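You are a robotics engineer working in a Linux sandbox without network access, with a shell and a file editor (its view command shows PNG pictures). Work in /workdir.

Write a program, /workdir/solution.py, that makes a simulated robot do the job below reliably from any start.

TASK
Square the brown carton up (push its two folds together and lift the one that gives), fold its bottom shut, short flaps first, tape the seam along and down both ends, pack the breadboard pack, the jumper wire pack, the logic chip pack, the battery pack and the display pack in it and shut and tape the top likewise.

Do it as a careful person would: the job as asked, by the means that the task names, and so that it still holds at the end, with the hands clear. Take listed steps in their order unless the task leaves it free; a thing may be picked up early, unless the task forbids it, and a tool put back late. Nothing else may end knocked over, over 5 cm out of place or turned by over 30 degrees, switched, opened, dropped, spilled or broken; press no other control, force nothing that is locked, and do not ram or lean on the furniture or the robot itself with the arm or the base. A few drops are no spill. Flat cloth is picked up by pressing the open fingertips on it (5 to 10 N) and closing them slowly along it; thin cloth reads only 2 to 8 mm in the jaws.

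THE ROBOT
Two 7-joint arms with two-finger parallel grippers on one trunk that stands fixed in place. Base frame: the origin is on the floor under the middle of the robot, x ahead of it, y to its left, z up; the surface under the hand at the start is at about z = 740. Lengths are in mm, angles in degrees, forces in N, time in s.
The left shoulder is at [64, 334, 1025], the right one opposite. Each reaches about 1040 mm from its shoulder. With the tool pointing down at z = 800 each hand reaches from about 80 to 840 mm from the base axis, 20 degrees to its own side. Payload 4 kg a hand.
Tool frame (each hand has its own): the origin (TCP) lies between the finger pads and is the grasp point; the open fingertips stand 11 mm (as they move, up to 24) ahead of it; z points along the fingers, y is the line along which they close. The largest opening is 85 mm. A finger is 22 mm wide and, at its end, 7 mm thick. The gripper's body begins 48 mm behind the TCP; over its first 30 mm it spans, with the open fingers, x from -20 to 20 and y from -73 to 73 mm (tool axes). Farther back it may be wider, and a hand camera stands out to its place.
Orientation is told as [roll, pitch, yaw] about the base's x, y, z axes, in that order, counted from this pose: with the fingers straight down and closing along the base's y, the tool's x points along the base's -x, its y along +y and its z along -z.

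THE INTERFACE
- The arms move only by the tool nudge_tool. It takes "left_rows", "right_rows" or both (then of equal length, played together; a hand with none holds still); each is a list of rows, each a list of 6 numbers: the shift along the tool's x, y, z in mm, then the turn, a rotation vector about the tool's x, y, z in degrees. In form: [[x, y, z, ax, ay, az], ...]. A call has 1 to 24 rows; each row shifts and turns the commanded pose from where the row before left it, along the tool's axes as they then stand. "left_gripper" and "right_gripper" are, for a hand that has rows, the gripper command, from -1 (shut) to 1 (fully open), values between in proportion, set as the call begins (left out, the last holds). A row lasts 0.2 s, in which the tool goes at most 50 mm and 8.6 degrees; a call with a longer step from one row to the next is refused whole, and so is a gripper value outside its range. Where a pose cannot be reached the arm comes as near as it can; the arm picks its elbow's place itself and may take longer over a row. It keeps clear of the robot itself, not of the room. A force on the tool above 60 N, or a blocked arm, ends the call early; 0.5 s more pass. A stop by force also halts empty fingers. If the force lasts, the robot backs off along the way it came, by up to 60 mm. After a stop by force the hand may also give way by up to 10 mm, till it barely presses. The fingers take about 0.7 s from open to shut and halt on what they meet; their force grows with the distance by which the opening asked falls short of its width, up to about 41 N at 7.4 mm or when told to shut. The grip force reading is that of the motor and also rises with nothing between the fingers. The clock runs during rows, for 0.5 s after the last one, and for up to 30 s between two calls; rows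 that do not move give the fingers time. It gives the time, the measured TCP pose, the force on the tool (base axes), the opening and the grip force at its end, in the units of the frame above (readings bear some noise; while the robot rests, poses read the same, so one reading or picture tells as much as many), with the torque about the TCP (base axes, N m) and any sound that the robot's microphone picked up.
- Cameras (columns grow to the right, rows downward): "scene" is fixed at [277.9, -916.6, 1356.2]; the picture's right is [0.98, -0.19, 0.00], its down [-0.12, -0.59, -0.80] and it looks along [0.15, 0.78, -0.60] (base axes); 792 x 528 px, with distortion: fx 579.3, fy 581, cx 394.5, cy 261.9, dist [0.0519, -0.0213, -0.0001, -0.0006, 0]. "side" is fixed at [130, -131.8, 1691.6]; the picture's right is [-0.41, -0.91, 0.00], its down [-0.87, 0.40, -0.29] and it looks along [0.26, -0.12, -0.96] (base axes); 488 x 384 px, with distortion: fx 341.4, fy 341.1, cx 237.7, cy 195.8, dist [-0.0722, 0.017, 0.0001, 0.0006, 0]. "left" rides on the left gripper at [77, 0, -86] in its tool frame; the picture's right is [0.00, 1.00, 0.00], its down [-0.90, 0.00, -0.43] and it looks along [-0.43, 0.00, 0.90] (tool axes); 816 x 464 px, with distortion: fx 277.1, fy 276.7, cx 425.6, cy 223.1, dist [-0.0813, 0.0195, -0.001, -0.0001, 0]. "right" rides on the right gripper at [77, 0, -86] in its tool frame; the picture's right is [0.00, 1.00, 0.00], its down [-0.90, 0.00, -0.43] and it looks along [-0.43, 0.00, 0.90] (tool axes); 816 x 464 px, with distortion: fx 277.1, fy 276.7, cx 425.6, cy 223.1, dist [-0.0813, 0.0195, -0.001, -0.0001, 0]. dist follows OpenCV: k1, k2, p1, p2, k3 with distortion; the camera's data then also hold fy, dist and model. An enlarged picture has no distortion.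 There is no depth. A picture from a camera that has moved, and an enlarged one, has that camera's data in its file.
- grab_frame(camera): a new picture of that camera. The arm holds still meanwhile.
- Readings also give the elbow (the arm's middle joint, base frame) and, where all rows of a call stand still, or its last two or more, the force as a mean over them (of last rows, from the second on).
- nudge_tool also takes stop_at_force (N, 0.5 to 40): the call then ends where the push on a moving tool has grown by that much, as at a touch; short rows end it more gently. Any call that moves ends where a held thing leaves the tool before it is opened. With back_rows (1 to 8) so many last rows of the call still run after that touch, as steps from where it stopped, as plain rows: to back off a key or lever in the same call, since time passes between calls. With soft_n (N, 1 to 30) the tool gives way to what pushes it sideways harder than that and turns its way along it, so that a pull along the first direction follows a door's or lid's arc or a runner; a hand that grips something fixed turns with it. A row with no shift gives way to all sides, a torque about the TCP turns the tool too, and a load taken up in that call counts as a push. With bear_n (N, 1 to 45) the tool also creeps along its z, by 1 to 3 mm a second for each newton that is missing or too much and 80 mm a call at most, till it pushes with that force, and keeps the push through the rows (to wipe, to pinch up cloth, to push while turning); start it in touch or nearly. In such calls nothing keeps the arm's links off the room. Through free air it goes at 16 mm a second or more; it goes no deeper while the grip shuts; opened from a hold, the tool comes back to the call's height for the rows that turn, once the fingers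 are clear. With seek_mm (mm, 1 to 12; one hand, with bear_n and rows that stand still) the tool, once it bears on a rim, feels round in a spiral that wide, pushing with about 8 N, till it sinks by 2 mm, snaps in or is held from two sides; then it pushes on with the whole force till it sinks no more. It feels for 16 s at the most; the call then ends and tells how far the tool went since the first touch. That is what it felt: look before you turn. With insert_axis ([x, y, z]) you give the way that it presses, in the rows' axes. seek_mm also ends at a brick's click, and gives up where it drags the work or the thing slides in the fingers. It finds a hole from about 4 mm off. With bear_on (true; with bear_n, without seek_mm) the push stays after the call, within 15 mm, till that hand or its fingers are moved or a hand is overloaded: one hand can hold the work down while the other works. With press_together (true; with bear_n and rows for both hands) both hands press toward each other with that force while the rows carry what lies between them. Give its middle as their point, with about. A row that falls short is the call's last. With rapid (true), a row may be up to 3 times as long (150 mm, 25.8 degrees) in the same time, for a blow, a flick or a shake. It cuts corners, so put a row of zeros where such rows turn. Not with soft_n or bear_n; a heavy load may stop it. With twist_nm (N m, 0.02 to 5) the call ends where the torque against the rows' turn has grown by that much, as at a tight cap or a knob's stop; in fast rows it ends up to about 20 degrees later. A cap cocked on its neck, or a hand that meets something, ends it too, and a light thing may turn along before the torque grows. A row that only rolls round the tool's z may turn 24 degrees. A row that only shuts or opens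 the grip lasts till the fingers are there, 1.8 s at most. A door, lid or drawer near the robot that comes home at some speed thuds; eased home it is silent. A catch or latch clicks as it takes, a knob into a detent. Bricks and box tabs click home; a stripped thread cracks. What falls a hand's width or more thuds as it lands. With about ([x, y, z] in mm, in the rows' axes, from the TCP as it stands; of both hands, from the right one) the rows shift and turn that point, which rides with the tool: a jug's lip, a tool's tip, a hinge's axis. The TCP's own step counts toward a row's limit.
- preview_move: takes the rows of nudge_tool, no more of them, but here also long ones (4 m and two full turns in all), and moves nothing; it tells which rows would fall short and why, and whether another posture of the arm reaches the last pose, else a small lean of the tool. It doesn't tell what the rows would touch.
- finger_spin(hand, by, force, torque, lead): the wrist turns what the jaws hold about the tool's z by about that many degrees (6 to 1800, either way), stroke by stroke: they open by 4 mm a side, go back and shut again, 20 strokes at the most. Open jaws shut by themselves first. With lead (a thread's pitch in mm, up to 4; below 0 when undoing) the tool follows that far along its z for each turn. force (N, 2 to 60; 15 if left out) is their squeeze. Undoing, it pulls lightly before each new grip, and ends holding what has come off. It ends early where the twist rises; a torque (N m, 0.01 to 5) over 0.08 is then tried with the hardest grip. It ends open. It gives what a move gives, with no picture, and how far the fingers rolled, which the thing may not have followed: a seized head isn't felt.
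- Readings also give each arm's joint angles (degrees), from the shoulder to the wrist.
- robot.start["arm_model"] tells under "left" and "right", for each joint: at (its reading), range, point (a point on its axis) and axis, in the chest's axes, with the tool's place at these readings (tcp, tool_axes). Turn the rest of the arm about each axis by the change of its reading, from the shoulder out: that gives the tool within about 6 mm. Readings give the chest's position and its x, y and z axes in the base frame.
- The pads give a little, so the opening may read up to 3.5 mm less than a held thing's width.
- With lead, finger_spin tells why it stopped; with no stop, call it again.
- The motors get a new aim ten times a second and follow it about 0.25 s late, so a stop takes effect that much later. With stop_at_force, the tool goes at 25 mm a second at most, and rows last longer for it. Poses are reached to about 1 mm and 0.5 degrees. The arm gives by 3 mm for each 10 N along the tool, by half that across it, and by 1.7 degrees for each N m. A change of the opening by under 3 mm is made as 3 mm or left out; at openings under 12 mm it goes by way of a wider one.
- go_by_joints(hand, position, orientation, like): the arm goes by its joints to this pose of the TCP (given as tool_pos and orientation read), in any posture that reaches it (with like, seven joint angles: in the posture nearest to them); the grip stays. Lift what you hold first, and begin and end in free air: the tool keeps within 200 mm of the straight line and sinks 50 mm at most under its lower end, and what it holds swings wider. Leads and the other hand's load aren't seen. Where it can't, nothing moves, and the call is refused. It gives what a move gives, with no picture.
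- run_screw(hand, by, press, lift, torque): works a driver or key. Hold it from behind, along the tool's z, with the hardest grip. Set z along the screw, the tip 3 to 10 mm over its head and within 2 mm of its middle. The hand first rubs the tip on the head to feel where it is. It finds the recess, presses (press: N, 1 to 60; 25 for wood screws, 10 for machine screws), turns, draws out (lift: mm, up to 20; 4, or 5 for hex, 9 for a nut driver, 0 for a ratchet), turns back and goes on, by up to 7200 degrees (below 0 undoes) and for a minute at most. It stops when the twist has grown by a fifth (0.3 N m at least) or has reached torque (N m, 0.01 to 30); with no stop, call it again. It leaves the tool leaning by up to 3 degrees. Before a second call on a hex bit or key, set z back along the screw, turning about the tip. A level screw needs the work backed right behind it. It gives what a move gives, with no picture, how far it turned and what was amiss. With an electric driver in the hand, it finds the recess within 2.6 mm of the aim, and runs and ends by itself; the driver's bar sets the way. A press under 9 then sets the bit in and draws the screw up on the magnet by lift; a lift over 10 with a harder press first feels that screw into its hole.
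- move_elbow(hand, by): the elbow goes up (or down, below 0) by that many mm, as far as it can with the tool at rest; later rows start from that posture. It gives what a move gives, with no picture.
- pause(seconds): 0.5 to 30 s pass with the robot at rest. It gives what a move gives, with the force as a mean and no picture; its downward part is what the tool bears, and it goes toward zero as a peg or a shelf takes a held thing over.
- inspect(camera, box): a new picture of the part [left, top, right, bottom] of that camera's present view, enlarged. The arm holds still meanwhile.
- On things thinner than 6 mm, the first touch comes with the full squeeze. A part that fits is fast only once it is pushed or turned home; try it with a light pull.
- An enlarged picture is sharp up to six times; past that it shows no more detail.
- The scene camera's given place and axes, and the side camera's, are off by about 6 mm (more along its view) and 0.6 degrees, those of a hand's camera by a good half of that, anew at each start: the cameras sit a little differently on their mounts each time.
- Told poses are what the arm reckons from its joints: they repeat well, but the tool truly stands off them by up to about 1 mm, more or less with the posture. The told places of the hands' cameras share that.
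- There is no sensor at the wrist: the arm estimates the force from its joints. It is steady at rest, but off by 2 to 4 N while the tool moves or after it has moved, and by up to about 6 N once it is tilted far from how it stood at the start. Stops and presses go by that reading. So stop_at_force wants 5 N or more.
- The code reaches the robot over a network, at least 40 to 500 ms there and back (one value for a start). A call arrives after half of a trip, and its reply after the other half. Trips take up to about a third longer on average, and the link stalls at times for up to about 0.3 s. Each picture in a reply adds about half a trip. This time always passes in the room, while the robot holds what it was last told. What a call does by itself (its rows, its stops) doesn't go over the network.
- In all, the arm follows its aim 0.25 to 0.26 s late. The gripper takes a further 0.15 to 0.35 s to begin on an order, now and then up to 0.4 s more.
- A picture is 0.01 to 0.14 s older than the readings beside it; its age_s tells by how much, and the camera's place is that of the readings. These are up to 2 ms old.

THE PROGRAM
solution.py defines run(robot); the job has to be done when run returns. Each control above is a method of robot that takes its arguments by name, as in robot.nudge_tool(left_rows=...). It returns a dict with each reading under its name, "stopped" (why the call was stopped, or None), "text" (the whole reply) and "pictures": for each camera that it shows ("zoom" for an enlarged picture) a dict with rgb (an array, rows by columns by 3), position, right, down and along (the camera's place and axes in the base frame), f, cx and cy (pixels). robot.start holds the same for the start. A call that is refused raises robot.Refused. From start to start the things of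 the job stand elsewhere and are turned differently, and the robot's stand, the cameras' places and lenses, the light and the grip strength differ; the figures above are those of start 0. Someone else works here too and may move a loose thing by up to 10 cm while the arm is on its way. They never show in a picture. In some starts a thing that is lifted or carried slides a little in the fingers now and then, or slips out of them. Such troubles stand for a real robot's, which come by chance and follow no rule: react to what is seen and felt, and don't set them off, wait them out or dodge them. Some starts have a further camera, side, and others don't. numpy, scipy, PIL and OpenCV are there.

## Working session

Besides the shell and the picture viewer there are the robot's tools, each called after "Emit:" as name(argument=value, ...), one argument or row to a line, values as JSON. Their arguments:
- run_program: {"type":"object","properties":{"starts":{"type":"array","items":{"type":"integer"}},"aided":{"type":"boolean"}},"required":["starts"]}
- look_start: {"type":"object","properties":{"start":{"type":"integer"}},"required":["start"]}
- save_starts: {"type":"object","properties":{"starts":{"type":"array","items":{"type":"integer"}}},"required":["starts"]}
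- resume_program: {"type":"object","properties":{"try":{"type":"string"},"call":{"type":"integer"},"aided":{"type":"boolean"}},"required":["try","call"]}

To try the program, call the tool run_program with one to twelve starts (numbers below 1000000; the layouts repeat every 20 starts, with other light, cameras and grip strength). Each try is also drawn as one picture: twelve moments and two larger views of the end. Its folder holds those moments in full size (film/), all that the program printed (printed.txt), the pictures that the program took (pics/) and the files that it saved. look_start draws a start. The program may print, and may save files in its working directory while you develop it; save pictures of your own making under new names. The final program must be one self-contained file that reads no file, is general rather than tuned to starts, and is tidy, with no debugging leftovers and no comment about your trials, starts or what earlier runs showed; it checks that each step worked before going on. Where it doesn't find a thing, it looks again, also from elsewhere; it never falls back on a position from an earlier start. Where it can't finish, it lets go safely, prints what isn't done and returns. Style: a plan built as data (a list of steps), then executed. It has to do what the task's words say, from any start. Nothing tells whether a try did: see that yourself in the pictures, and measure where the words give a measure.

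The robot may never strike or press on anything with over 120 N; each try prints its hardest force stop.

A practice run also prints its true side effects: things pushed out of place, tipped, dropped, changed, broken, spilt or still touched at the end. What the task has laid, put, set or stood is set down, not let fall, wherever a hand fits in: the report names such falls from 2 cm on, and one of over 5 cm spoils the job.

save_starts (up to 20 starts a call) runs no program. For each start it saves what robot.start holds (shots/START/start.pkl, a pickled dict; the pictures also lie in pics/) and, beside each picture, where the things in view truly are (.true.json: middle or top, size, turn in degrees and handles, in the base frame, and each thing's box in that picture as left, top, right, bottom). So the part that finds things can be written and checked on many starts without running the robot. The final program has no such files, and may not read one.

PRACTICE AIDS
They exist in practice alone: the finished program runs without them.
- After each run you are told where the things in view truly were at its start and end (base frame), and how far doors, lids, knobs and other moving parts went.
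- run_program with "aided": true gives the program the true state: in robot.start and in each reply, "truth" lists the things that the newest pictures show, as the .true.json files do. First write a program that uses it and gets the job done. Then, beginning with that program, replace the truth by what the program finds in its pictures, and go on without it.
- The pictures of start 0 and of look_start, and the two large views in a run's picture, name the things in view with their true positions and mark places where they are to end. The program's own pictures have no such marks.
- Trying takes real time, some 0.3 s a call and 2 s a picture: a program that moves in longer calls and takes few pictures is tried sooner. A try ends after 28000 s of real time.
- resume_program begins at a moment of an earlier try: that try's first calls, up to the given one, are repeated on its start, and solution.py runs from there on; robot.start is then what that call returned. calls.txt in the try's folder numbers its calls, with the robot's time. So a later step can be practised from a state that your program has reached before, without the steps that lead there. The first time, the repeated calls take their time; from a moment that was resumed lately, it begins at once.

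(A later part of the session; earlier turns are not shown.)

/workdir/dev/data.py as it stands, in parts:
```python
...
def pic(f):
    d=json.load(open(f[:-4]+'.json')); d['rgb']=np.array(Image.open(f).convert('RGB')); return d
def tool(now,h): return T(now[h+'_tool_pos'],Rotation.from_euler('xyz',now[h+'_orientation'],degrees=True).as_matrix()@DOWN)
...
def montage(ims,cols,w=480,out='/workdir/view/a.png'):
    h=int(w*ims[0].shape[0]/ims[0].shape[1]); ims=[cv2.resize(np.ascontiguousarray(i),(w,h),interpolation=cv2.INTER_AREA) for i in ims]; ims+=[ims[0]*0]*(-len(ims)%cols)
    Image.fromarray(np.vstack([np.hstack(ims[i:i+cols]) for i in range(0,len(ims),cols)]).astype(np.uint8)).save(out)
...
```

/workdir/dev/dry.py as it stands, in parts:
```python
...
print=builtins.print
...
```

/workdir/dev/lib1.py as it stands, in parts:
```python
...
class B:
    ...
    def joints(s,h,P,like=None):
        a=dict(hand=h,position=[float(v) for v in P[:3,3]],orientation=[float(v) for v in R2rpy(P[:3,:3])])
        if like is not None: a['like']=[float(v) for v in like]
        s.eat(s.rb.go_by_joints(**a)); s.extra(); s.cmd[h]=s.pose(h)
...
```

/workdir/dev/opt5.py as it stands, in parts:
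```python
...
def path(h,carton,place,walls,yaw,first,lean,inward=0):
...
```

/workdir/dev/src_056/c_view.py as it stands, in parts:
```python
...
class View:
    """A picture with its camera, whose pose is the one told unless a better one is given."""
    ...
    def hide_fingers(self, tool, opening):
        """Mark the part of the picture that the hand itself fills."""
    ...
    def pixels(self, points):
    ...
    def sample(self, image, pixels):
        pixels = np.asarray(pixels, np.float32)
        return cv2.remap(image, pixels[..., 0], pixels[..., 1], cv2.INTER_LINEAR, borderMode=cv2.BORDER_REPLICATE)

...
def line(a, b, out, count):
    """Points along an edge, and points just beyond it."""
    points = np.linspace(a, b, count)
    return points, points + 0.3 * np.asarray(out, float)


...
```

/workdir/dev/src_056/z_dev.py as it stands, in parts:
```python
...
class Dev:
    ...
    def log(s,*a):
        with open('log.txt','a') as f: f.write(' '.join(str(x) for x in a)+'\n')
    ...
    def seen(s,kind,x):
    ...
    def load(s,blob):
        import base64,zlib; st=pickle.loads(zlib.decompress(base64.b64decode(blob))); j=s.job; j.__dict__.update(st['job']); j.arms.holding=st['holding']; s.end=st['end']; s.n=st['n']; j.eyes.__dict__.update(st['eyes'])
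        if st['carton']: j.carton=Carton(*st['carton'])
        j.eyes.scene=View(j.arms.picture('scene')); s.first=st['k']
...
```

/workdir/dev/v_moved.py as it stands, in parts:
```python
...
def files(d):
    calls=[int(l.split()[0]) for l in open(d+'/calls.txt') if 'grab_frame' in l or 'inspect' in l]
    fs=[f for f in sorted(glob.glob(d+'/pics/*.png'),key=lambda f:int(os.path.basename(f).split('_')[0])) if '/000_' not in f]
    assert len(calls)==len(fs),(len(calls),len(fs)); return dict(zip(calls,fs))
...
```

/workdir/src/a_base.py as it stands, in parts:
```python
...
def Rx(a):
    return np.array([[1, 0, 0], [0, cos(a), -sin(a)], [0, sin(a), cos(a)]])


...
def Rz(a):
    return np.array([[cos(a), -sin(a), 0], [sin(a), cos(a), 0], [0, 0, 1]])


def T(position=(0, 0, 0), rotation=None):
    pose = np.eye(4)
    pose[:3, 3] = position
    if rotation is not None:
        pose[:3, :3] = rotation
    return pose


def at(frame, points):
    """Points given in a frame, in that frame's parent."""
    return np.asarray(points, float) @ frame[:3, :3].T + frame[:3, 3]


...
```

View /workdir/view/b.png

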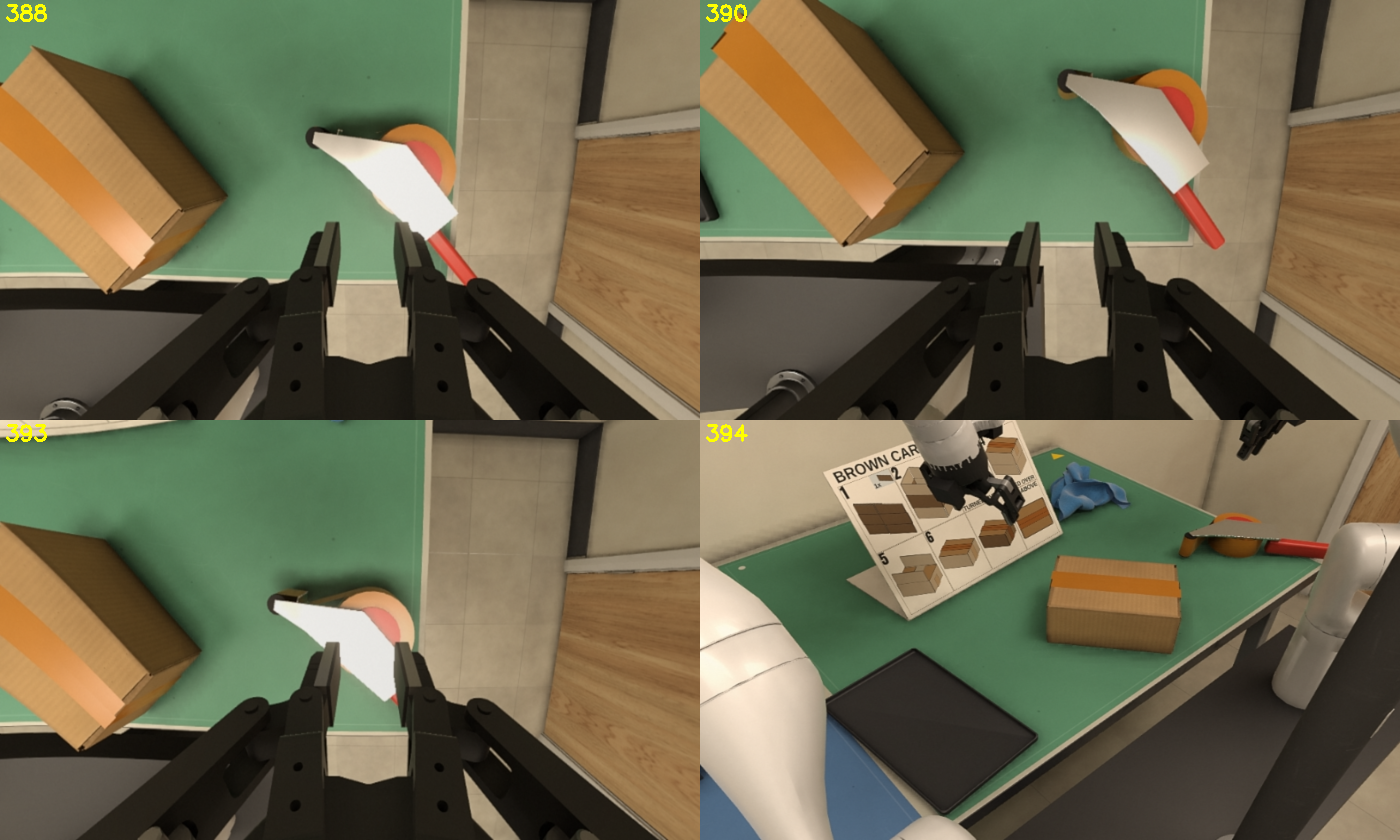

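View /workdir/view/a.png

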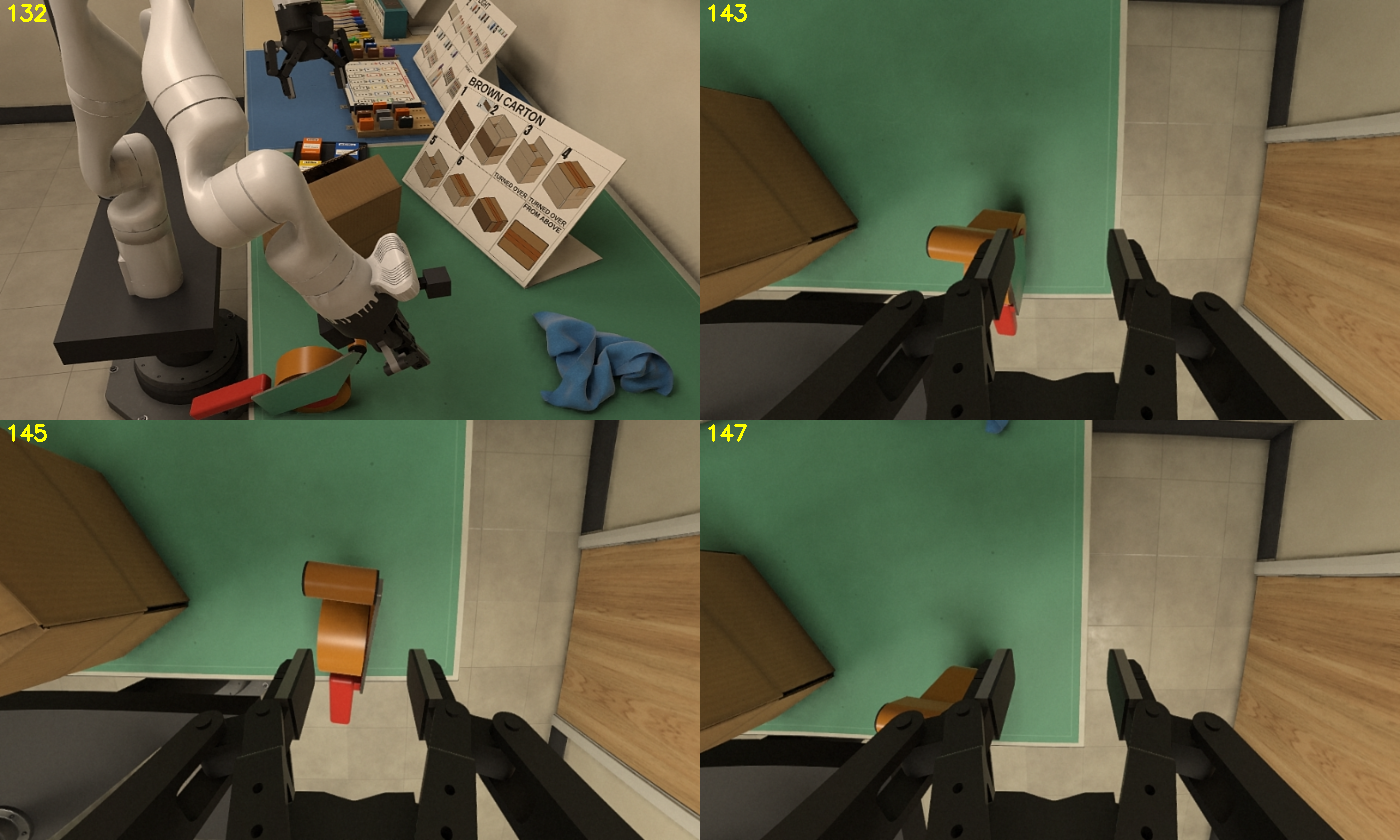

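```bash
cd /workdir && for d in runs/04[7-9]_* runs/05*_* runs/06*_*; do [ -f $d/log.txt ] && grep -n -B1 -A4 "right hand.*left the tool" $d/log.txt | awk -v d=$d '/TROUBLE/{print d, $0} /  gun #/{print "     ", $0}' | cut -c1-190; done 2>/dev/null | grep -v "^--" | head -50; ls runs | sed 's/_.*//' | uniq -c | tail -16 | tr '\n' ' '
```

```text
      43-  gun #103 (420.6,-614.9) -1 err (2.6,1.1) -0.7
      44-  gun #105 (420.9,-613.9) -1 err (2.9,2.1) -0.5
      183-  gun #383 (419.1,-614.2) -1 err (2.1,0.8) -1.1
      184-  gun #385 (419.0,-613.3) -1 err (2.0,1.7) -1.0
runs/047_start14 20-TROUBLE the flat carton did not slide clear of the tray ['square_carton:1114', 'make_room:1096']
runs/047_start14 38-TROUBLE the flat carton did not slide clear of the tray ['square_carton:1114', 'make_room:1096']
runs/047_start14 67-TROUBLE the carton has not stayed square ['square_carton:1166']
runs/047_start5 25-TROUBLE the flat carton did not slide clear of the tray ['square_carton:1114', 'make_room:1096']
runs/047_start5 43-TROUBLE the flat carton did not slide clear of the tray ['square_carton:1114', 'make_room:1096']
      45-  gun #104 (428.4,-563.5) -0 err (-0.6,0.5) -0.5
      46-  gun #106 (428.7,-563.3) -0 err (-0.3,0.7) -0.4
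      35-  gun #83 (457.1,-587.3) -1 err (1.1,3.7) 0.4
      36-  gun #85 (456.9,-588.3) -1 err (0.9,2.7) 0.2
runs/049_start1 227-TROUBLE the right hand lost what it held ['tape_seam:1526', 'move:263', 'check_holds:284']
      229-  gun #429 (499.8,-470.9) -5 err (-0.2,5.1) 1.3
      36-  gun #86 (412.3,-560.9) 5 err (2.3,1.1) -0.8
      37-  gun #88 (412.0,-561.3) 5 err (2.0,0.7) -0.7
      195-  gun #381 (413.4,-561.6) 4 err (2.4,1.4) -0.6
      196-  gun #383 (413.3,-561.6) 4 err (2.3,1.4) -0.6
      200-  gun #388 (480.4,-561.2) -1 err (0.4,2.8) -0.6
      44-  gun #106 (412.4,-662.5) -1 err (0.4,1.5) -0.8
      45-  gun #108 (411.9,-662.9) -1 err (-0.1,1.1) -0.8
      199-  gun #401 (413.9,-663.0) -1 err (0.9,1.0) -0.8
      200-  gun #403 (413.5,-663.0) -1 err (0.5,1.0) -0.9
      45-  gun #105 (476.7,-562.4) -0 err (2.7,1.6) -0.3
      46-  gun #107 (477.4,-562.0) -0 err (3.4,2.0) -0.2
      201-  gun #391 (477.3,-562.3) -1 err (2.3,0.7) -0.9
      36-  gun #86 (452.7,-546.8) 1 err (0.7,3.2) -0.9
      223-  gun #413 (453.5,-544.7) 1 err (0.5,3.3) -0.1
      35-  gun #84 (523.4,-577.6) -6 err (0.4,1.4) -0.7
runs/049_start7 83-TROUBLE the right hand lost what it held ['put_gun_down:1489', 'lay_gun:1468', 'move:263', 'check_holds:284']
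      171-  gun #353 (434.2,-752.5) 0 err (0.2,0.5) 0.3
      172-  gun #355 (434.8,-751.5) -1 err (0.8,1.5) -0.6
      45-  gun #108 (481.2,-714.6) 0 err (0.2,1.4) 0.0
      46-  gun #110 (482.4,-714.6) 0 err (1.4,1.4) 0.1
      171-  gun #353 (481.5,-713.8) -1 err (0.5,1.2) -0.6
      172-  gun #355 (481.7,-712.5) -0 err (0.7,2.5) -0.5
      61-  gun #145 (480.3,-609.6) -0 err (1.3,3.4) -0.2
      62-  gun #147 (480.9,-609.9) -0 err (1.9,3.1) -0.0
      190-  gun #393 (481.3,-609.4) -1 err (1.3,2.6) -0.3
      191-  gun #395 (481.9,-609.3) -1 err (1.9,2.7) -0.0
      45-  gun #107 (433.2,-609.1) 0 err (1.2,2.9) 0.2
      46-  gun #109 (432.9,-610.5) 0 err (0.9,1.5) 0.3
      46-  gun #107 (406.6,-610.0) -0 err (0.6,2.0) -0.5
      47-  gun #109 (405.9,-611.1) -1 err (-0.1,0.9) -0.5
      171-  gun #353 (406.5,-607.3) -1 err (0.5,2.7) -1.1
      172-  gun #355 (406.7,-607.7) -1 err (0.7,2.3) -1.3
      45-  gun #110 (414.7,-610.6) -0 err (0.7,1.4) -0.2
      46-  gun #112 (414.5,-611.0) 0 err (0.5,1.0) 0.0
      171-  gun #356 (416.1,-609.9) -1 err (1.1,1.1) -0.6
      8 047       1 048      10 049       1 050      10 051       1 052       2 053       1 054      12 055      10 056       1 057       1 058       1 059       1 060       1 061      12 062 
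```

```bash
cd /workdir && cat dev/data.py | head -60; cat dev/m_drag.py dev/mk_half.py; cat build res; cat dev/dry3.py; python3 - <<'E'
import json
t=json.load(open('/workdir/shots/0/pics/000_scene.true.json')) if __import__('os').path.exists('/workdir/shots/0/pics/000_scene.true.json') else None
print([x for x in (t if isinstance(t,list) else t.get('things',t)) if 'gun' in str(x)])
E
```

```text
import sys,glob,json,pickle,re,os,time,numpy as np,cv2,builtins
from PIL import Image
np.set_printoptions(precision=1,suppress=True,linewidth=170)
def f1(v): return '('+','.join('%.1f'%x for x in v)+')'
G={}; exec(''.join(open('/workdir/src/%s.py'%n).read() for n in('a_base','b_model','c_view','c_eyes')),G); globals().update({k:v for k,v in G.items() if not k.startswith('__')})
def pic(f):
    d=json.load(open(f[:-4]+'.json')); d['rgb']=np.array(Image.open(f).convert('RGB')); return d
def tool(now,h): return T(now[h+'_tool_pos'],Rotation.from_euler('xyz',now[h+'_orientation'],degrees=True).as_matrix()@DOWN)
_M={}
def mounts(run):
    s=int(run.split('start')[1])
    if s not in _M:
        f='/workdir/runs/%s/mounts2.pkl'%run
        if os.path.exists(f): _M[s]=pickle.load(open(f,'rb'))
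        else:
            st=pickle.load(open('/workdir/shots/%d/start.pkl'%s,'rb')); _M[s]={h:find_mount(st['pictures'][h],tool(st,h))[0] for h in HANDS}; pickle.dump(_M[s],open(f,'wb'))
    return _M[s]
def records(run,hand='left'):
    """kept records with their views"""
    d='/workdir/runs/'+run; K=pickle.load(open(d+'/kept.pkl','rb')); files=[f for f in sorted(glob.glob(d+'/pics/*_%s.png'%hand)) if '/000_' not in f]
    pos=[np.array(json.load(open(f[:-4]+'.json'))['position']) for f in files]; used=len(files)
    out=[]
    for k in K[::-1]:
        if (k['kind']=='gun' or (k['kind']=='survey' and k['guess']=='right'))!=(hand=='right'): continue
        c=at(tool(k['now'],hand),CAMERA_AT)
        j=[i for i in range(used) if norm(pos[i]-c)<2.5]
        if j: used=j[-1]; k['file']=files[used]; k['run']=run; k['hand']=hand; out.append(k)
    return out[::-1]
def view_of(k):
    v=View(pic(k['file']),tool(k['now'],k['hand'])@mounts(k['run'])[k['hand']]); v.hide_fingers(tool(k['now'],k['hand']),k['now'][k['hand']+'_opening']); return v
def carton_truth(run):
    o={}
    for l in open('/workdir/runs/%s/log.txt'%run):
        m=re.match(r'\s+carton #(\d+) (\(.*?\)) yaw (\S+) moved (\(.*?\)) (\S+) skew (\S+) flaps (\(.*?\))',l)
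        if m: o[int(m[1])]=dict(mid=np.array(eval(m[2])),dy=float(m[5]),skew=float(m[6]),flaps=np.array(eval(m[7])))
    return o
def montage(ims,cols,w=480,out='/workdir/view/a.png'):
    h=int(w*ims[0].shape[0]/ims[0].shape[1]); ims=[cv2.resize(np.ascontiguousarray(i),(w,h),interpolation=cv2.INTER_AREA) for i in ims]; ims+=[ims[0]*0]*(-len(ims)%cols)
    Image.fromarray(np.vstack([np.hstack(ims[i:i+cols]) for i in range(0,len(ims),cols)]).astype(np.uint8)).save(out)
def dots(view,points,im=None,col=(255,0,255),s=2):
    im=cv2.resize(view.rgb,None,fx=s,fy=s,interpolation=cv2.INTER_CUBIC) if im is None else im
    for p in view.pixels(points): cv2.circle(im,tuple(np.round((p+.5)*s-.5).astype(int).tolist()),1,col,-1)
    return im
def survey_runs(): return sorted((os.path.basename(d) for d in glob.glob('/workdir/runs/04[46]*')),key=lambda r:int(r[9:]))
def layout(run):
    d={}
    for f in glob.glob('/workdir/shots/%d/pics/*.true.json'%int(run[9:])):
        for t in json.load(open(f))['things']: d[t['name']]=t
    for k in pickle.load(open('/workdir/runs/%s/kept.pkl'%run,'rb')):
        if k['kind'] in('survey','packs'): d.update(k['truth'])
    return d
def setup(job):
    dev.last=-1
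    job.survey(); job.carton=Carton(T(np.r_[job.place,TABLE+48],Rz(-12)))
    def take(j,name):
        lean=(0,15)[PACKS[name].stack]; w,h=PACKS[name].size[1:]
        j.take_pack(name,tips_at([0,0,7-h/2],attitude(0,lean,0),w)); j.set_pack_down(j.taken_from,j.high_over(j.taken_from))
    def crowd(j,name,other):
        lean=(0,15)[PACKS[name].stack]; w,h=PACKS[name].size[1:]
        j.packs.clear(); j.look_at_pack(other); j.take_pack(name,tips_at([0,0,7-h/2],attitude(0,lean,0),w))
        o,p=j.packs[other],j.packs[name]; d=at(inv(o),p[:3,3]); want=at(o,[10,np.sign(d[1])*((w+PACKS[other].size[1])/2+14),0]); want[2]=p[2,3]
        g=T(want-p[:3,3])@j.taken_from; j.set_pack_down(g,j.high_over(g)); j.packs.clear()
    dev.log(carry_out(job,'a',take,'breadboard pack'))
    job.packs.clear()
    for n in PACKS: job.look_at_pack(n)
    name='logic chip pack'; p=job.packs[name]
    other=min((n for n in PACKS if n!=name),key=lambda n:abs(at(inv(p),job.packs[n][:3,3])[0])+.3*abs(at(inv(p),job.packs[n][:3,3])[1]))
    dev.log('other',other)
    o=job.packs[other]; d=at(inv(o),p[:3,3]); want=at(o,[d[0]*.3,np.sign(d[1])*((42+PACKS[other].size[1])/2+3),0]); shift=(want-p[:3,3])*[1,1,0]
    press=min((p@T(rotation=Rz(t))@touching([0,0,12-4],UP,attitude(0,15,0),24) for t in(0,180)),key=lambda q:abs(wrap(heading(q[:3,0]))))
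    a=job.arms; a.go(left=job.high_over(press),lw=24); a.move(left=raised(press,25)); a.move(left=press,step=6); dev.note('press',shift); a.move(left=T(shift)@press,step=4); dev.note('dragged'); a.move(left=raised(a.aimed['left'],60))
    job.packs.clear()
    dev.log(carry_out(job,'b',take,name))
import pickle,sys,os,base64,zlib
run,n='056_start107',57
A=[k for k in pickle.load(open('/workdir/runs/%s/seen.pkl'%run,'rb')) if k['pic'][0]<n]
c=[k for k in A if k['kind']=='carton'][-1]['x']; c=c[1][c[2]][0]; g=[k for k in A if k['kind']=='gun'][-1]['x']
raw=open('/workdir/runs/%s/state_1.pkl'%run,'rb').read()
open('/workdir/dev/m_sq2.py','w').write('''
def setup(job):
    dev.load(%r); dev.last=2
    c,g=pickle.loads(%r); job.carton=Carton(*c); job.gun_home=job.gun; job.gun=job.gun_rest=g
'''%(base64.b64encode(zlib.compress(raw)).decode(),pickle.dumps((c,g))))
os.system('/workdir/build dev/m_sq2.py')
#!/bin/bash
# build [setup.py]: development build; build final: the clean program
cd /workdir
if [ "$1" = final ]; then cat src/a_base.py src/b_model.py src/c_view.py src/c_eyes.py src/c_real.py src/d_job.py src/e_run.py | grep -v '#dev$' | python3 -c "import sys,re; print(re.sub(r'\n{4,}','\n\n\n',sys.stdin.read()).rstrip())" > solution.py
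else cat src/a_base.py src/b_model.py src/c_view.py src/c_eyes.py src/c_real.py src/d_job.py src/e_run.py src/z_dev.py $1 > solution.py; fi
#!/usr/bin/env python3
"""res try k [last]: build a solution that resumes at step k of that try"""
import sys,glob,pickle,base64,zlib,os
d=sorted(glob.glob('/workdir/runs/%s'%sys.argv[1]))[0]; k=int(sys.argv[2]); raw=open('%s/state_%d.pkl'%(d,k),'rb').read()
last=sys.argv[3] if len(sys.argv)>3 else '99'
open('/workdir/dev/m_res.py','w').write("def setup(job):\n    dev.load(%r); dev.last=%s\n"%(base64.b64encode(zlib.compress(raw)).decode(),last))
os.system('/workdir/build dev/m_res.py')
print(os.path.basename(d),'call',pickle.loads(raw)['n'])
"""dry3.py layouts [code]: the whole job on an ideal robot with ideal eyes; prints the least margins per place in the code"""
import os; os.environ['OMP_NUM_THREADS']=os.environ['OPENBLAS_NUM_THREADS']='1'
from dry import *
import traceback,linecache
SRC=''.join(open('/workdir/src/%s.py'%n).read() for n in('a_base','b_model','c_view','c_eyes','c_real','d_job','e_run','z_dev')); LINES=SRC.split('\n')
LAY=pickle.load(open('/workdir/dev/layouts.pkl','rb'))
def boxgap(S,P,size):
    q=abs((S[:,:3]-P[:3,3])@P[:3,:3])-np.array(size)/2; d=np.linalg.norm(np.maximum(q,0),axis=1)+np.minimum(q.max(1),0)-S[:,3]; return d.min(),int(d.argmin())
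def one(start,code=''):
    os.makedirs('/tmp/dry%d'%start,exist_ok=True); os.chdir('/tmp/dry%d'%start); open('log.txt','w')
    G={'__name__':'sol','print':lambda *a:None}; exec(SRC,G); L=LAY[start]['L']; ed=LAY[start]['edges']; W={}; dev=G['dev']
    def tp(n,off=90): return T(L[n]['centre'],Rz(L[n]['yaw']+off))
    world=dict(gun=tp('red tape gun',0)); tray=tp('black goods tray'); F=tp('brown carton'); F[2,3]=740
    class Eyes:
        def __init__(s,arms): s.arms=arms; s.looked=None
        def survey(s): return ed[0],ed[1],tray,G['lying_carton'](F,-87),world['gun']
        def carton(s,hand,g): s.arms.pause(.5); s.looked=s.arms.now['t']; return g[0]
        def just_looked(s): return s.looked==s.arms.now['t']
        def carton_has_moved(s,c): return False
        def tape(s,*a): return True
        def gun(s,near): world['gun']=near; return near
        def grip(s,g):
            l=np.linalg.norm(G['lean_and_facing'](g)[0]); return G['gun_grip'](G.get('SLID',36) if l>25 else l)
        def pack(s,n,near,reach,tray=None): return tp(n)
        def pack_in_hand(s,n,h): return h
    G['Eyes']=Eyes; exec(code,G)
    oldmove=G['Arms'].move
    def move(s,*a,**k): rb.free=k.get('step',45)>=45; return oldmove(s,*a,**k)
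    G['Arms'].move=move
    def tag():
        fs=[f for f in traceback.extract_stack() if f.filename=='<string>' and f.name not in('call','move','move_one','both','roll','run','carry_out','go','fly','expect','check_turned','<listcomp>')]
        return '%s:%d'%(fs[-1].name,fs[-1].lineno)+('/%d'%dev.k if fs[-1].name in('tumble','look_at_carton') else '')
    def warn(kind,m,lim,info=''):
        if m<lim:
            k=(tag(),kind)
            if k not in W or m<W[k][0]: W[k]=(m,info)
    NH=len(col.hand(50)); fing=np.array([i%14<6 and i<28 for i in range(NH+14)])
    class Dry_(Dry):
        def nudge_tool(s,**a):
            job=dev.job; lastw=dict(s.w)
            for h in HANDS:
                if h+'_gripper' in a: s.w[h]=42.5*(a[h+'_gripper']+1)
                if s.w[h]<1 and s.P[h][2,3]<800 and lastw[h]>30: s.w[h]=22 if h=='right' else lastw[h]-14
            for k in range(len(a.get('left_rows',a.get('right_rows')))):
                moved=False
                for h in HANDS:
                    r=a.get(h+'_rows',[0]*99)[k]
                    if np.any(np.abs(r)>1e-6):
                        assert np.linalg.norm(r[:3])<=50 and np.linalg.norm(r[3:])<=8.6
                        s.P[h]=s.P[h]@T(r[:3],Rot.from_rotvec(r[3:],degrees=True).as_matrix()); warn(h[0]+'-joint',s.track(h),2,s.q[h].round().astype(int).tolist()); moved=True
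                        warn(h[0]+'-jump',-s.jump,-40,s.q[h].round().astype(int).tolist())
                s.t+=.2
                if not moved: continue
                A={h:col.arm(h,s.P[h],s.q[h],s.w[h]) for h in HANDS}; B=dict(A)
                if job.arms.holding['right']: B['right']=np.vstack([A['right'],col.put(col.gun(),s.P['right']@inv(job.grip))])
                g=col.gap(B['left'],B['right']); warn('hands',g[0],8,[g[1].round().tolist()]+[s.q[h].round().astype(int).tolist() for h in HANDS])
                t=tag()
                if job.arms.holding['right']: warn('gun-own',col.gap(B['right'][len(A['right']):],np.vstack([A['right'][-7:],col.limb(np.array([64,-334,740.]),np.array([64,-334,1025.]),46)]))[0],45)
                for h in HANDS:
                    S=B[h]; body=A[h][~fing]
                    warn(h[0]+'-table',(body[:,2]-body[:,3]).min()-740,6)
                    d=(np.cos(np.radians(36))*(ed[0]+340-S[:,0])+np.sin(np.radians(36))*(S[:,2]-740)-S[:,3])+999*((S[:,1]<-400)|(S[:,2]-S[:,3]>1005)); warn(h[0]+'-leaflet',d.min(),0,int(d.argmin()))
                    if 'pack' not in t:
                        warn(h[0]+'-tray',*boxgap(S,tray,(290,180,12))[:1],4)
                    for n,p in G['PACKS'].items():
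                        if n not in job.packed and not('pack' in t and n==[m for m in G['PACKS'] if m not in job.packed][0]): g=boxgap(S,tp(n),p.size); warn(h[0]+'-pack',g[0],4,g[1])
                    if not job.arms.holding['right'] and 'gun' not in t:
                        g=col.gap(S,col.put(col.gun(),world['gun'])); warn(h[0]+'-gun',g[0],10,g[1].round().tolist())
                    if s.free and job.carton is not None and dev.k>1:
                        c=job.carton.corners(); u=np.linspace(0,1,9)[:,None,None,None]; v=np.linspace(0,1,4)[:,None,None]
                        P=(c[:,0]+u*(c[:,1]-c[:,0])+v*(c[:,3]-c[:,0])).reshape(-1,3); g=col.gap(S,np.c_[P,0*P[:,0]]); warn(h[0]+'-carton',g[0],4)
            s.t+=.8; r=s.rep(); r['text']+='\nheard: rip'; return r
    Dry_.__name__='Dry'; rb=Dry_(start); rb.G=G
    try: G['run'](rb)
    except SystemExit: pass
    log=open('log.txt').read()
    return start,W,rb.t,log[log.find('TROUBLE'):] if 'TROUBLE' in log else '',dev.job.place
if __name__=='__main__':
    from multiprocessing import Pool
    starts=range(20) if sys.argv[1]=='all' else [int(x) for x in sys.argv[1].split(',')]
    R=Pool(2).starmap(one,[(s,sys.argv[2] if len(sys.argv)>2 else '') for s in starts]); K={}
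    for s,W,t,tr,pl in R:
        if tr: print(s,tr)
        for k,v in W.items(): K.setdefault(k,[]).append((v[0],s,v[1]))
    print('times',[int(r[2]) for r in R])
    for k,v in sorted(K.items(),key=lambda kv:int(kv[0][0].split(':')[1].split('/')[0])):
        v.sort(key=lambda x:x[0]); print(*k,'|',LINES[int(k[0].split(':')[1].split('/')[0])-1].strip()[:38],'|','n=%d'%len(v),' '.join('%d:%.0f'%(s,m) for m,s,i in v[:5]),v[0][2])
[{'name': 'red tape gun', 'centre': [427.0, -593.0, 769.0], 'size': [307.0, 125.0, 58.0], 'yaw': -4.0, 'tilt': 0, 'foot_top_z': [740.0, 798.0], 'handles': [[332.0, -605.0, 769.0]], 'box': [325, 428, 630, 532]}]
```

```bash
cd /workdir && python3 - <<'E'
import glob,re
for d in sorted(glob.glob('runs/0[456]*_*')):
    try: L=open(d+'/log.txt').read().split('\n')
    except: continue
    if int(d[5:8])<47: continue
    step=''
    for i,l in enumerate(L):
        if l.startswith('=='): step=l[3:5]
        if ('TROUBLE' in l and ('lost what' in l or 'turned in the f' in l)) :
            prev=[x.split()[0] for x in L[max(0,i-8):i] if re.match(r'[a-z]',x)]
            nxt=[x for x in L[i:i+25] if x.startswith('  gun #')][:1]
            print(d[5:],'step',step,l[8:28],re.findall(r"'(\w+):",l)[:3],prev[-1:],nxt if 'left' not in l else '')
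E
grep -n "def gun" -A12 dev/col.py
```

```text
049_start1 step 16 the right hand lost  ['tape_seam', 'move', 'check_holds'] ['straddle'] ['  gun #429 (499.8,-470.9) -5 err (-0.2,5.1) 1.3']
049_start7 step 6  the right hand lost  ['put_gun_down', 'lay_gun', 'move'] ['away'] []
051_start18 step 16 the right hand lost  ['tape_seam', 'roll', 'move'] ['anchor'] ['  gun #390 None']
051_start30 step 5  the right hand lost  ['tape_seam', 'move', 'check_holds'] ['straddle'] ['  gun #131 (477.9,-593.6) -7 err (0.9,2.4) -1.3']
051_start30 step 16 the right hand lost  ['tape_seam', 'move', 'check_holds'] ['straddle'] ['  gun #468 (469.8,-594.7) -5 err (0.8,2.3) -0.7']
055_start48 step 10 the left hand lost w ['pack', 'take_pack', 'move'] ['grip'] 
055_start54 step 10 the left hand lost w ['pack', 'take_pack', 'move'] ['grip'] 
055_start55 step 5  the right hand lost  ['tape_seam', 'move', 'check_holds'] ['straddle'] ['  gun #142 (504.1,-510.7) 30 err (-1.9,4.3) -0.8']
062_start114 step 17 the right hand lost  ['put_gun_back', 'put_gun_down', 'lay_gun'] ['away'] ['  gun #386 None']
062_start127 step 5  the tape gun has tur ['tape_seam', 'check_grip'] ['gun'] ['  gun #141 None']
18:def gun():
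19-    S=[]
20-    for a in range(0,360,30):
21-        for z in (-14,14): S.append((37+40*cos(a),7+40*sin(a),z,15))
22-    for z in (-16,0,14): S.append((141.5,-51.5,z,12.5))
23-    for t in (.25,.5,.75): S.append((141.5-70*t,-51.5+25*t,-20,10))
24-    for x in range(-140,-30,20): S.append((x,-19,0,14))
25-    return np.array(S,float)
26-def put(S,P): return np.c_[S[:,:3]@P[:3,:3].T+P[:3,3],S[:,3]]
27-def limb(a,b,r,n=7): return np.array([list(a+(b-a)*t)+[r] for t in np.linspace(0,1,n)])
28-def gap(A,B):
29-    d=np.linalg.norm(A[:,None,:3]-B[None,:,:3],axis=2)-A[:,None,3]-B[None,:,3]; i,j=np.unravel_index(d.argmin(),d.shape); return d[i,j],A[i,:3],B[j,:3]
30-def arm(h,P,q,w):
```

```bash
cd /workdir && awk '$2=="r" && $1>=119 && $1<=131' runs/062_start127/joints.txt; sed -n '125,132p' runs/062_start127/calls.txt | cut -c1-200; python3 - <<'E'
import glob,re
for d in sorted(glob.glob('runs/062_*')):
    L=open(d+'/log.txt').read(); J={(int(l.split()[0]),l.split()[1]):list(map(int,l.split()[2:])) for l in open(d+'/joints.txt')}
    for m in list(re.finditer(r'^gun #(\d+)',L,re.M)):
        n=int(m[1]); 
        if (n+1,'r') in J and abs(J[n+1,'r'][0]-J[n,'r'][0])+abs(J[n+1,'r'][4]-J[n,'r'][4])>2: print(d[-3:],n,J[n-4,'r'] if (n-4,'r') in J else '',J[n,'r'],J[n+1,'r'])
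E
```

```text
121 r -65 29 -10 91 -10 52 61
123 r -87 43 -29 107 -27 22 90
125 r -88 46 -30 108 -27 19 92
126 r -88 51 -31 108 -26 14 94
127 r -88 51 -31 108 -26 14 94
128 r -88 47 -30 108 -26 18 92
129 r -87 27 -27 99 -24 44 79
130 r -63 26 0 97 -39 48 87
125 253.7 s nudge_tool
126 255.7 s nudge_tool
127 257.9 s nudge_tool
128 259.1 s nudge_tool
129 260.9 s nudge_tool
130 263.4 s go_by_joints
131 263.5 s grab_frame
132 263.8 s grab_frame
110 19 [-46, 28, -8, 134, -14, 4, 31] [-45, 27, -7, 133, -14, 5, 31] [-69, 34, -21, 118, -1, 19, 53]
110 125 [-93, 44, -41, 126, -24, 3, 89] [-97, 18, -41, 116, -26, 36, 78] [-58, 16, 0, 114, -43, 41, 89]
110 369 [-93, 44, -41, 127, -27, 2, 90] [-94, 17, -37, 117, -30, 36, 81] [-57, 15, 1, 115, -44, 41, 89]
110 425 [-46, 33, 9, 119, -45, 24, 92] [-46, 32, 10, 119, -45, 26, 93] [-33, 27, 8, 133, -58, 10, 75]
111 17 [-68, 43, -32, 120, -22, -5, 61] [-68, 42, -32, 120, -24, -4, 63] [-75, 47, -32, 107, -16, 13, 70]
111 113 [-69, 45, -24, 108, -41, 14, 92] [-59, 25, -9, 99, -33, 40, 74] [-49, 28, 0, 94, -37, 42, 73]
111 358 [-70, 45, -26, 108, -36, 13, 87] [-62, 26, -13, 99, -30, 39, 71] [-48, 28, 1, 94, -37, 42, 73]
111 416 [-59, 42, -9, 108, -62, 21, 110] [-58, 42, -9, 108, -61, 22, 108] [-75, 46, -44, 119, -74, -11, 115]
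112 19 [-71, 43, -34, 120, -32, -3, 75] [-71, 42, -34, 120, -31, -3, 74] [-81, 46, -28, 104, -26, 20, 87]
112 113 [-82, 48, -30, 104, -19, 18, 81] [-82, 31, -30, 95, -18, 42, 70] [-58, 29, 0, 91, -37, 48, 81]
112 357 [-78, 46, -24, 104, -34, 20, 93] [-74, 28, -18, 95, -27, 44, 77] [-58, 29, 0, 92, -38, 47, 81]
112 415 [-70, 44, -12, 104, -50, 25, 107] [-70, 43, -12, 104, -49, 26, 106] [-72, 44, -37, 120, -65, -5, 108]
113 17 [-80, 46, -42, 121, -6, 9, 76] [-80, 45, -43, 121, -6, 10, 75] [-83, 44, -38, 119, -11, 5, 68]
113 112 [-81, 44, -36, 119, -26, 4, 82] [-78, 20, -30, 110, -27, 35, 72] [-50, 20, 0, 106, -41, 39, 80]
113 355 [-80, 45, -36, 120, -31, 4, 87] [-75, 20, -26, 110, -29, 35, 73] [-50, 20, 1, 106, -40, 39, 79]
113 413 [-73, 41, -26, 119, -66, 10, 120] [-71, 39, -22, 119, -67, 12, 120] [-66, 39, -22, 122, -57, 18, 123]
114 93 [-94, 44, -45, 132, -12, 0, 80] [-109, 18, -58, 120, -21, 35, 76] [-55, 12, 1, 118, -45, 42, 94]
114 340 [-93, 44, -45, 132, -22, -1, 89] [-102, 15, -48, 121, -28, 36, 81] [-56, 12, 0, 119, -44, 40, 92]
115 17 [-38, 31, -13, 133, -16, -7, 27] [-38, 30, -12, 132, -17, -6, 28] [-66, 37, -29, 123, 2, 7, 43]
115 111 [-77, 42, -38, 128, -1, -5, 52] [-94, 21, -57, 117, -7, 27, 48] [-43, 15, 2, 114, -42, 34, 77]
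115 354 [-79, 44, -42, 128, -31, -6, 82] [-73, 14, -29, 118, -31, 31, 70] [-44, 15, 0, 114, -43, 33, 77]
115 412 [-42, 33, 4, 124, -74, 19, 114] [-42, 32, 4, 124, -71, 19, 112] [-20, 30, 11, 133, -119, 11, 128]
116 17 [-40, 28, -6, 133, -27, 4, 44] [-39, 27, -5, 133, -26, 6, 42] [-60, 33, -12, 118, -18, 20, 67]
116 113 [-90, 44, -40, 126, -28, 2, 90] [-91, 17, -36, 115, -28, 36, 79] [-56, 16, 0, 113, -42, 40, 86]
116 360 [-91, 44, -41, 125, -19, 3, 82] [-99, 20, -47, 115, -21, 35, 73] [-56, 16, 0, 113, -43, 41, 88]
116 416 [-33, 35, 24, 118, -55, 32, 100] [-33, 34, 24, 118, -53, 32, 99] [-18, 28, 22, 133, -69, 16, 85]
117 19 [-78, 35, -36, 136, -42, 0, 98] [-78, 34, -35, 136, -40, 2, 96] [-74, 34, -19, 124, -42, 15, 99]
117 116 [-96, 45, -42, 127, -18, 3, 85] [-103, 19, -47, 116, -23, 36, 77] [-61, 15, -1, 114, -43, 42, 90]
117 366 [-95, 44, -42, 127, -24, 3, 90] [-99, 17, -41, 116, -27, 37, 80] [-60, 15, 0, 114, -43, 42, 90]
117 422 [-55, 33, 6, 125, -70, 26, 125] [-54, 32, 7, 125, -67, 26, 122] [-54, 29, -4, 137, -86, 18, 140]
118 19 [-87, 42, -34, 124, -34, 17, 115] [-87, 42, -35, 124, -33, 18, 113] [-93, 43, -40, 127, -42, 5, 108]
118 116 [-94, 44, -42, 127, -21, 2, 86] [-100, 18, -45, 117, -25, 36, 78] [-59, 15, 0, 114, -43, 41, 89]
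118 363 [-94, 44, -42, 128, -23, 1, 87] [-98, 17, -41, 117, -27, 36, 79] [-58, 15, 0, 115, -43, 41, 89]
118 419 [-60, 35, 5, 128, -87, 30, 146] [-61, 34, 4, 128, -86, 30, 144] [-58, 35, 4, 124, -66, 37, 142]
119 17 [-97, 47, -52, 135, -45, -14, 100] [-96, 46, -52, 135, -46, -14, 99] [-90, 42, -32, 118, -38, 14, 104]
119 112 [-94, 46, -38, 118, -20, 11, 88] [-97, 24, -39, 108, -21, 40, 77] [-62, 20, 0, 106, -42, 45, 90]
119 364 [-93, 45, -36, 118, -25, 11, 92] [-92, 22, -32, 109, -27, 40, 82] [-62, 20, 0, 106, -41, 45, 90]
119 420 [-85, 41, -26, 119, -50, 15, 115] [-86, 41, -27, 119, -51, 15, 115] [-97, 46, -53, 135, -50, -14, 104]
124 19 [-96, 44, -38, 123, -31, 10, 102] [-95, 43, -37, 123, -30, 11, 100] [-91, 44, -28, 111, -32, 21, 102]
124 128 [-92, 46, -31, 111, -27, 19, 96] [-90, 25, -26, 102, -26, 45, 84] [-67, 24, -1, 100, -40, 49, 91]
124 374 [-92, 45, -30, 111, -30, 19, 98] [-89, 25, -24, 102, -28, 45, 85] [-66, 24, 0, 100, -40, 49, 91]
124 432 [-81, 42, -13, 111, -52, 27, 118] [-80, 41, -12, 111, -52, 28, 117] [-84, 38, -22, 123, -60, 19, 128]
127 19 [-90, 44, -42, 128, -37, 0, 99] [-90, 43, -42, 128, -36, 1, 97] [-86, 44, -26, 108, -35, 21, 100]
127 129 [-88, 46, -30, 108, -27, 19, 92] [-87, 27, -27, 99, -24, 44, 79] [-63, 26, 0, 97, -39, 48, 87]
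```

View /workdir/runs/062_start127/film.png

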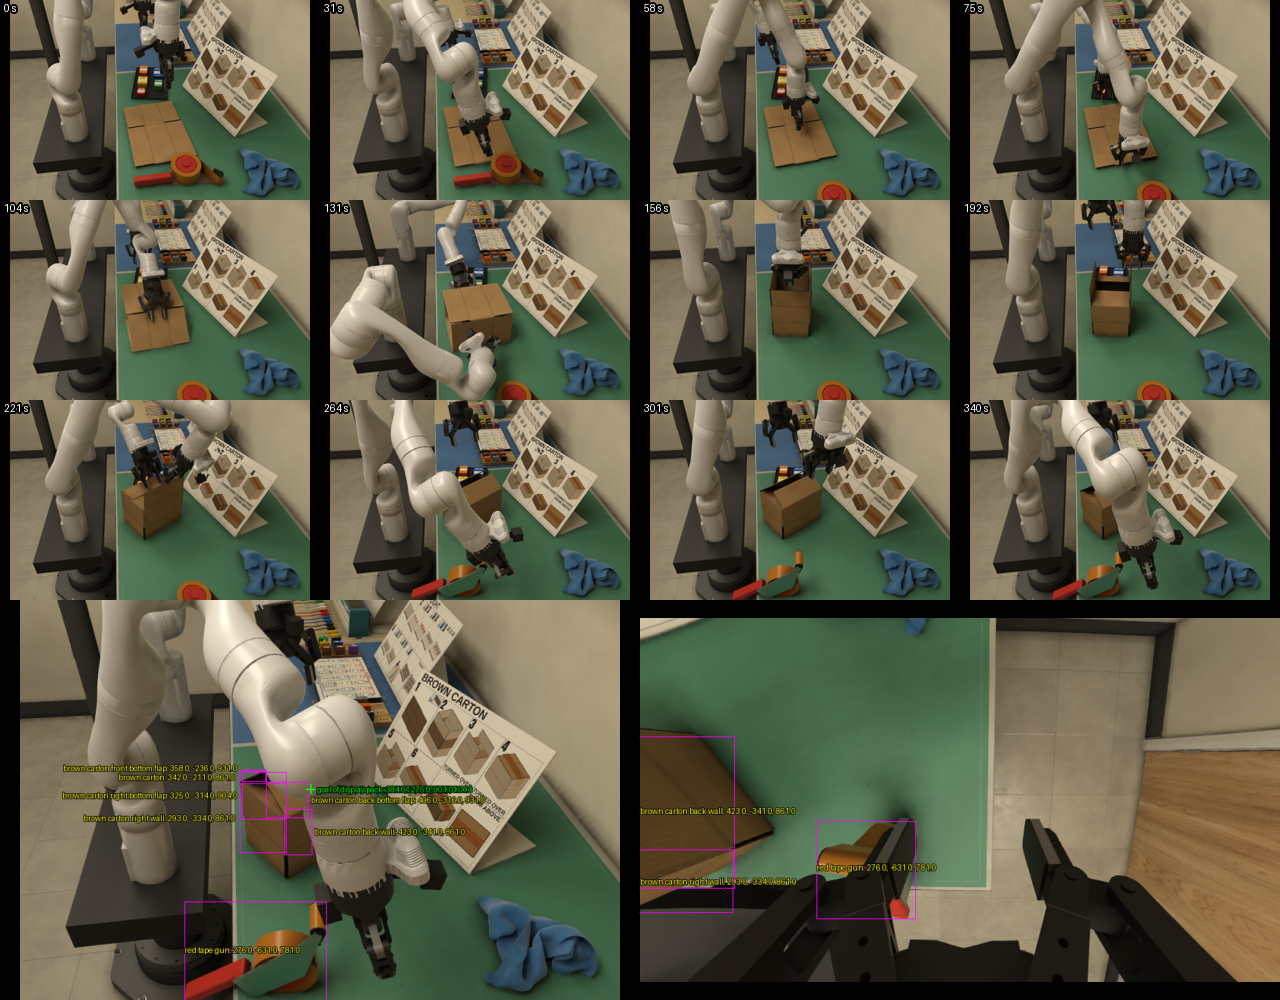

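```bash
cd /workdir && cp -r src dev/src_062 && cat dev/v_moved.py | head -20; cat > dev/v_gun2.py <<'E'
from v_moved import *
def views(run,kind='gun'):
    d='/workdir/runs/'+run; F=files(d); out={}
    for k in pickle.load(open(d+'/seen.pkl','rb')):
        if k['kind']==kind:
            n,h=k['pic']; v=View(pic(F[n]),tool(k['now'],h)@k['mounts'][h]); v.hide_fingers(tool(k['now'],h),k['now'][h+'_opening']); out[n]=(v,k)
    return out
def ortho(v,P,z,s=3,xr=(-170,170),yr=(-85,85)):
    xs=np.arange(*xr,1/s); ys=np.arange(yr[1],yr[0],-1/s); X,Y=np.meshgrid(xs,ys)
    im=v.sample(v.rgb,v.pixels(at(P,np.stack([X,Y,0*X+z],-1))).reshape(*X.shape,2)).copy()
    for x in range(-150,151,50): cv2.line(im,(int((x-xr[0])*s),0),(int((x-xr[0])*s),len(ys)),(0,0,255),1)
    for y in (-50,0,50): cv2.line(im,(0,int((yr[1]-y)*s)),(len(xs),int((yr[1]-y)*s)),(0,0,255),1)
    return im
if __name__=='__main__':
    V=views('062_start114'); P=T([358,-635,767],Rz(42)@Rx(180))
    n0=min(V); A=V[n0+2][1]['x']
    montage([ortho(V[390][0],P,-29),ortho(V[n0+2][0],A,24.5),ortho(V[390][0],P,-10),ortho(V[n0][0],A,10)],2,760)
E
./py dev/v_gun2.py; grep -A12 "lost what" runs/051_start18/log.txt | cut -c1-170 | head -14
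```

```text
from data import *
def files(d):
    calls=[int(l.split()[0]) for l in open(d+'/calls.txt') if 'grab_frame' in l or 'inspect' in l]
    fs=[f for f in sorted(glob.glob(d+'/pics/*.png'),key=lambda f:int(os.path.basename(f).split('_')[0])) if '/000_' not in f]
    assert len(calls)==len(fs),(len(calls),len(fs)); return dict(zip(calls,fs))
if __name__=='__main__':
  ims=[]
  for d in sorted(glob.glob('/workdir/runs/'+sys.argv[1])):
    F=files(d); L=pickle.load(open(d+'/seen.pkl','rb')); C={k['pic'][0]:k for k in L if k['kind']=='carton'}; out=[]
    for n,f in F.items():
        if 'scene' not in f: continue
        if n-1 in C:
            g,fits,b=C[n-1]['x']; carton=Carton(*fits[b][0]); ref=View(pic(f)); continue
        v=View(pic(f)); S=silhouette(v,carton.corners(),1); mat=mat_mask(v.smooth)
        bared=(S>0)&card_mask(ref)&mat
        op=lambda m:cv2.morphologyEx(m.astype(np.uint8),cv2.MORPH_OPEN,np.ones((2,2),np.uint8))
        old=op(bared).sum()
        lab=cv2.connectedComponents(op(mat))[1]; big=np.bincount(lab.ravel())>1500
        new=op(bared&big[lab]).sum()
        if old>40:
TROUBLE the right hand lost what it held ['tape_seam:1574', 'roll:1537', 'move:263', 'check_holds:284']
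trouble #384 t680 |l d(0.0,0.0,0.0) F(-2,2,1) w86 |r d(0.0,0.0,0.0) F(0,3,1) w0 | C(373,-195,787)y17 t90 btf=51 ftf=67 ltf=88 rtf=88 [37.8, 48.3, -43.8, 119.9, 128.5, 46.
  gun #390 None
  gun #392 None
  gun #394 None
  gun #397 None
TROUBLE the tape gun was not found ['tape_seam:1523', 'take_gun:1455', 'look_at_gun:1064']
trouble #397 t694 |l d(1.4,-1.4,0.5) F(1,1,1) w85 |r d(0.7,-0.1,-0.4) F(-1,1,-1) w50 | C(373,-195,787)y17 t90 btf=51 ftf=52 ltf=87 rtf=87 [33.2, 23.9, -47.3, 113.7, 87.0,
  gun #403 None
  gun #405 None
  gun #407 None
  gun #410 None
TROUBLE the tape gun was not found ['tape_seam:1523', 'take_gun:1455', 'look_at_gun:1064']Traceback (most recent call last):
  File "/workdir/dev/v_gun2.py", line 15, in <module>
    V=views('062_start114'); P=T([358,-635,767],Rz(42)@Rx(180))
  File "/workdir/dev/v_gun2.py", line 6, in views
    n,h=k['pic']; v=View(pic(F[n]),tool(k['now'],h)@k['mounts'][h]); v.hide_fingers(tool(k['now'],h),k['now'][h+'_opening']); out[n]=(v,k)
                                   ~~~~^^^^^^^^^^^^
  File "/workdir/dev/data.py", line 8, in tool
    def tool(now,h): return T(now[h+'_tool_pos'],Rotation.from_euler('xyz',now[h+'_orientation'],degrees=True).as_matrix()@DOWN)
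                              ~~~^^^^^^^^^^^^^^^
KeyError: 'right_tool_pos'
```

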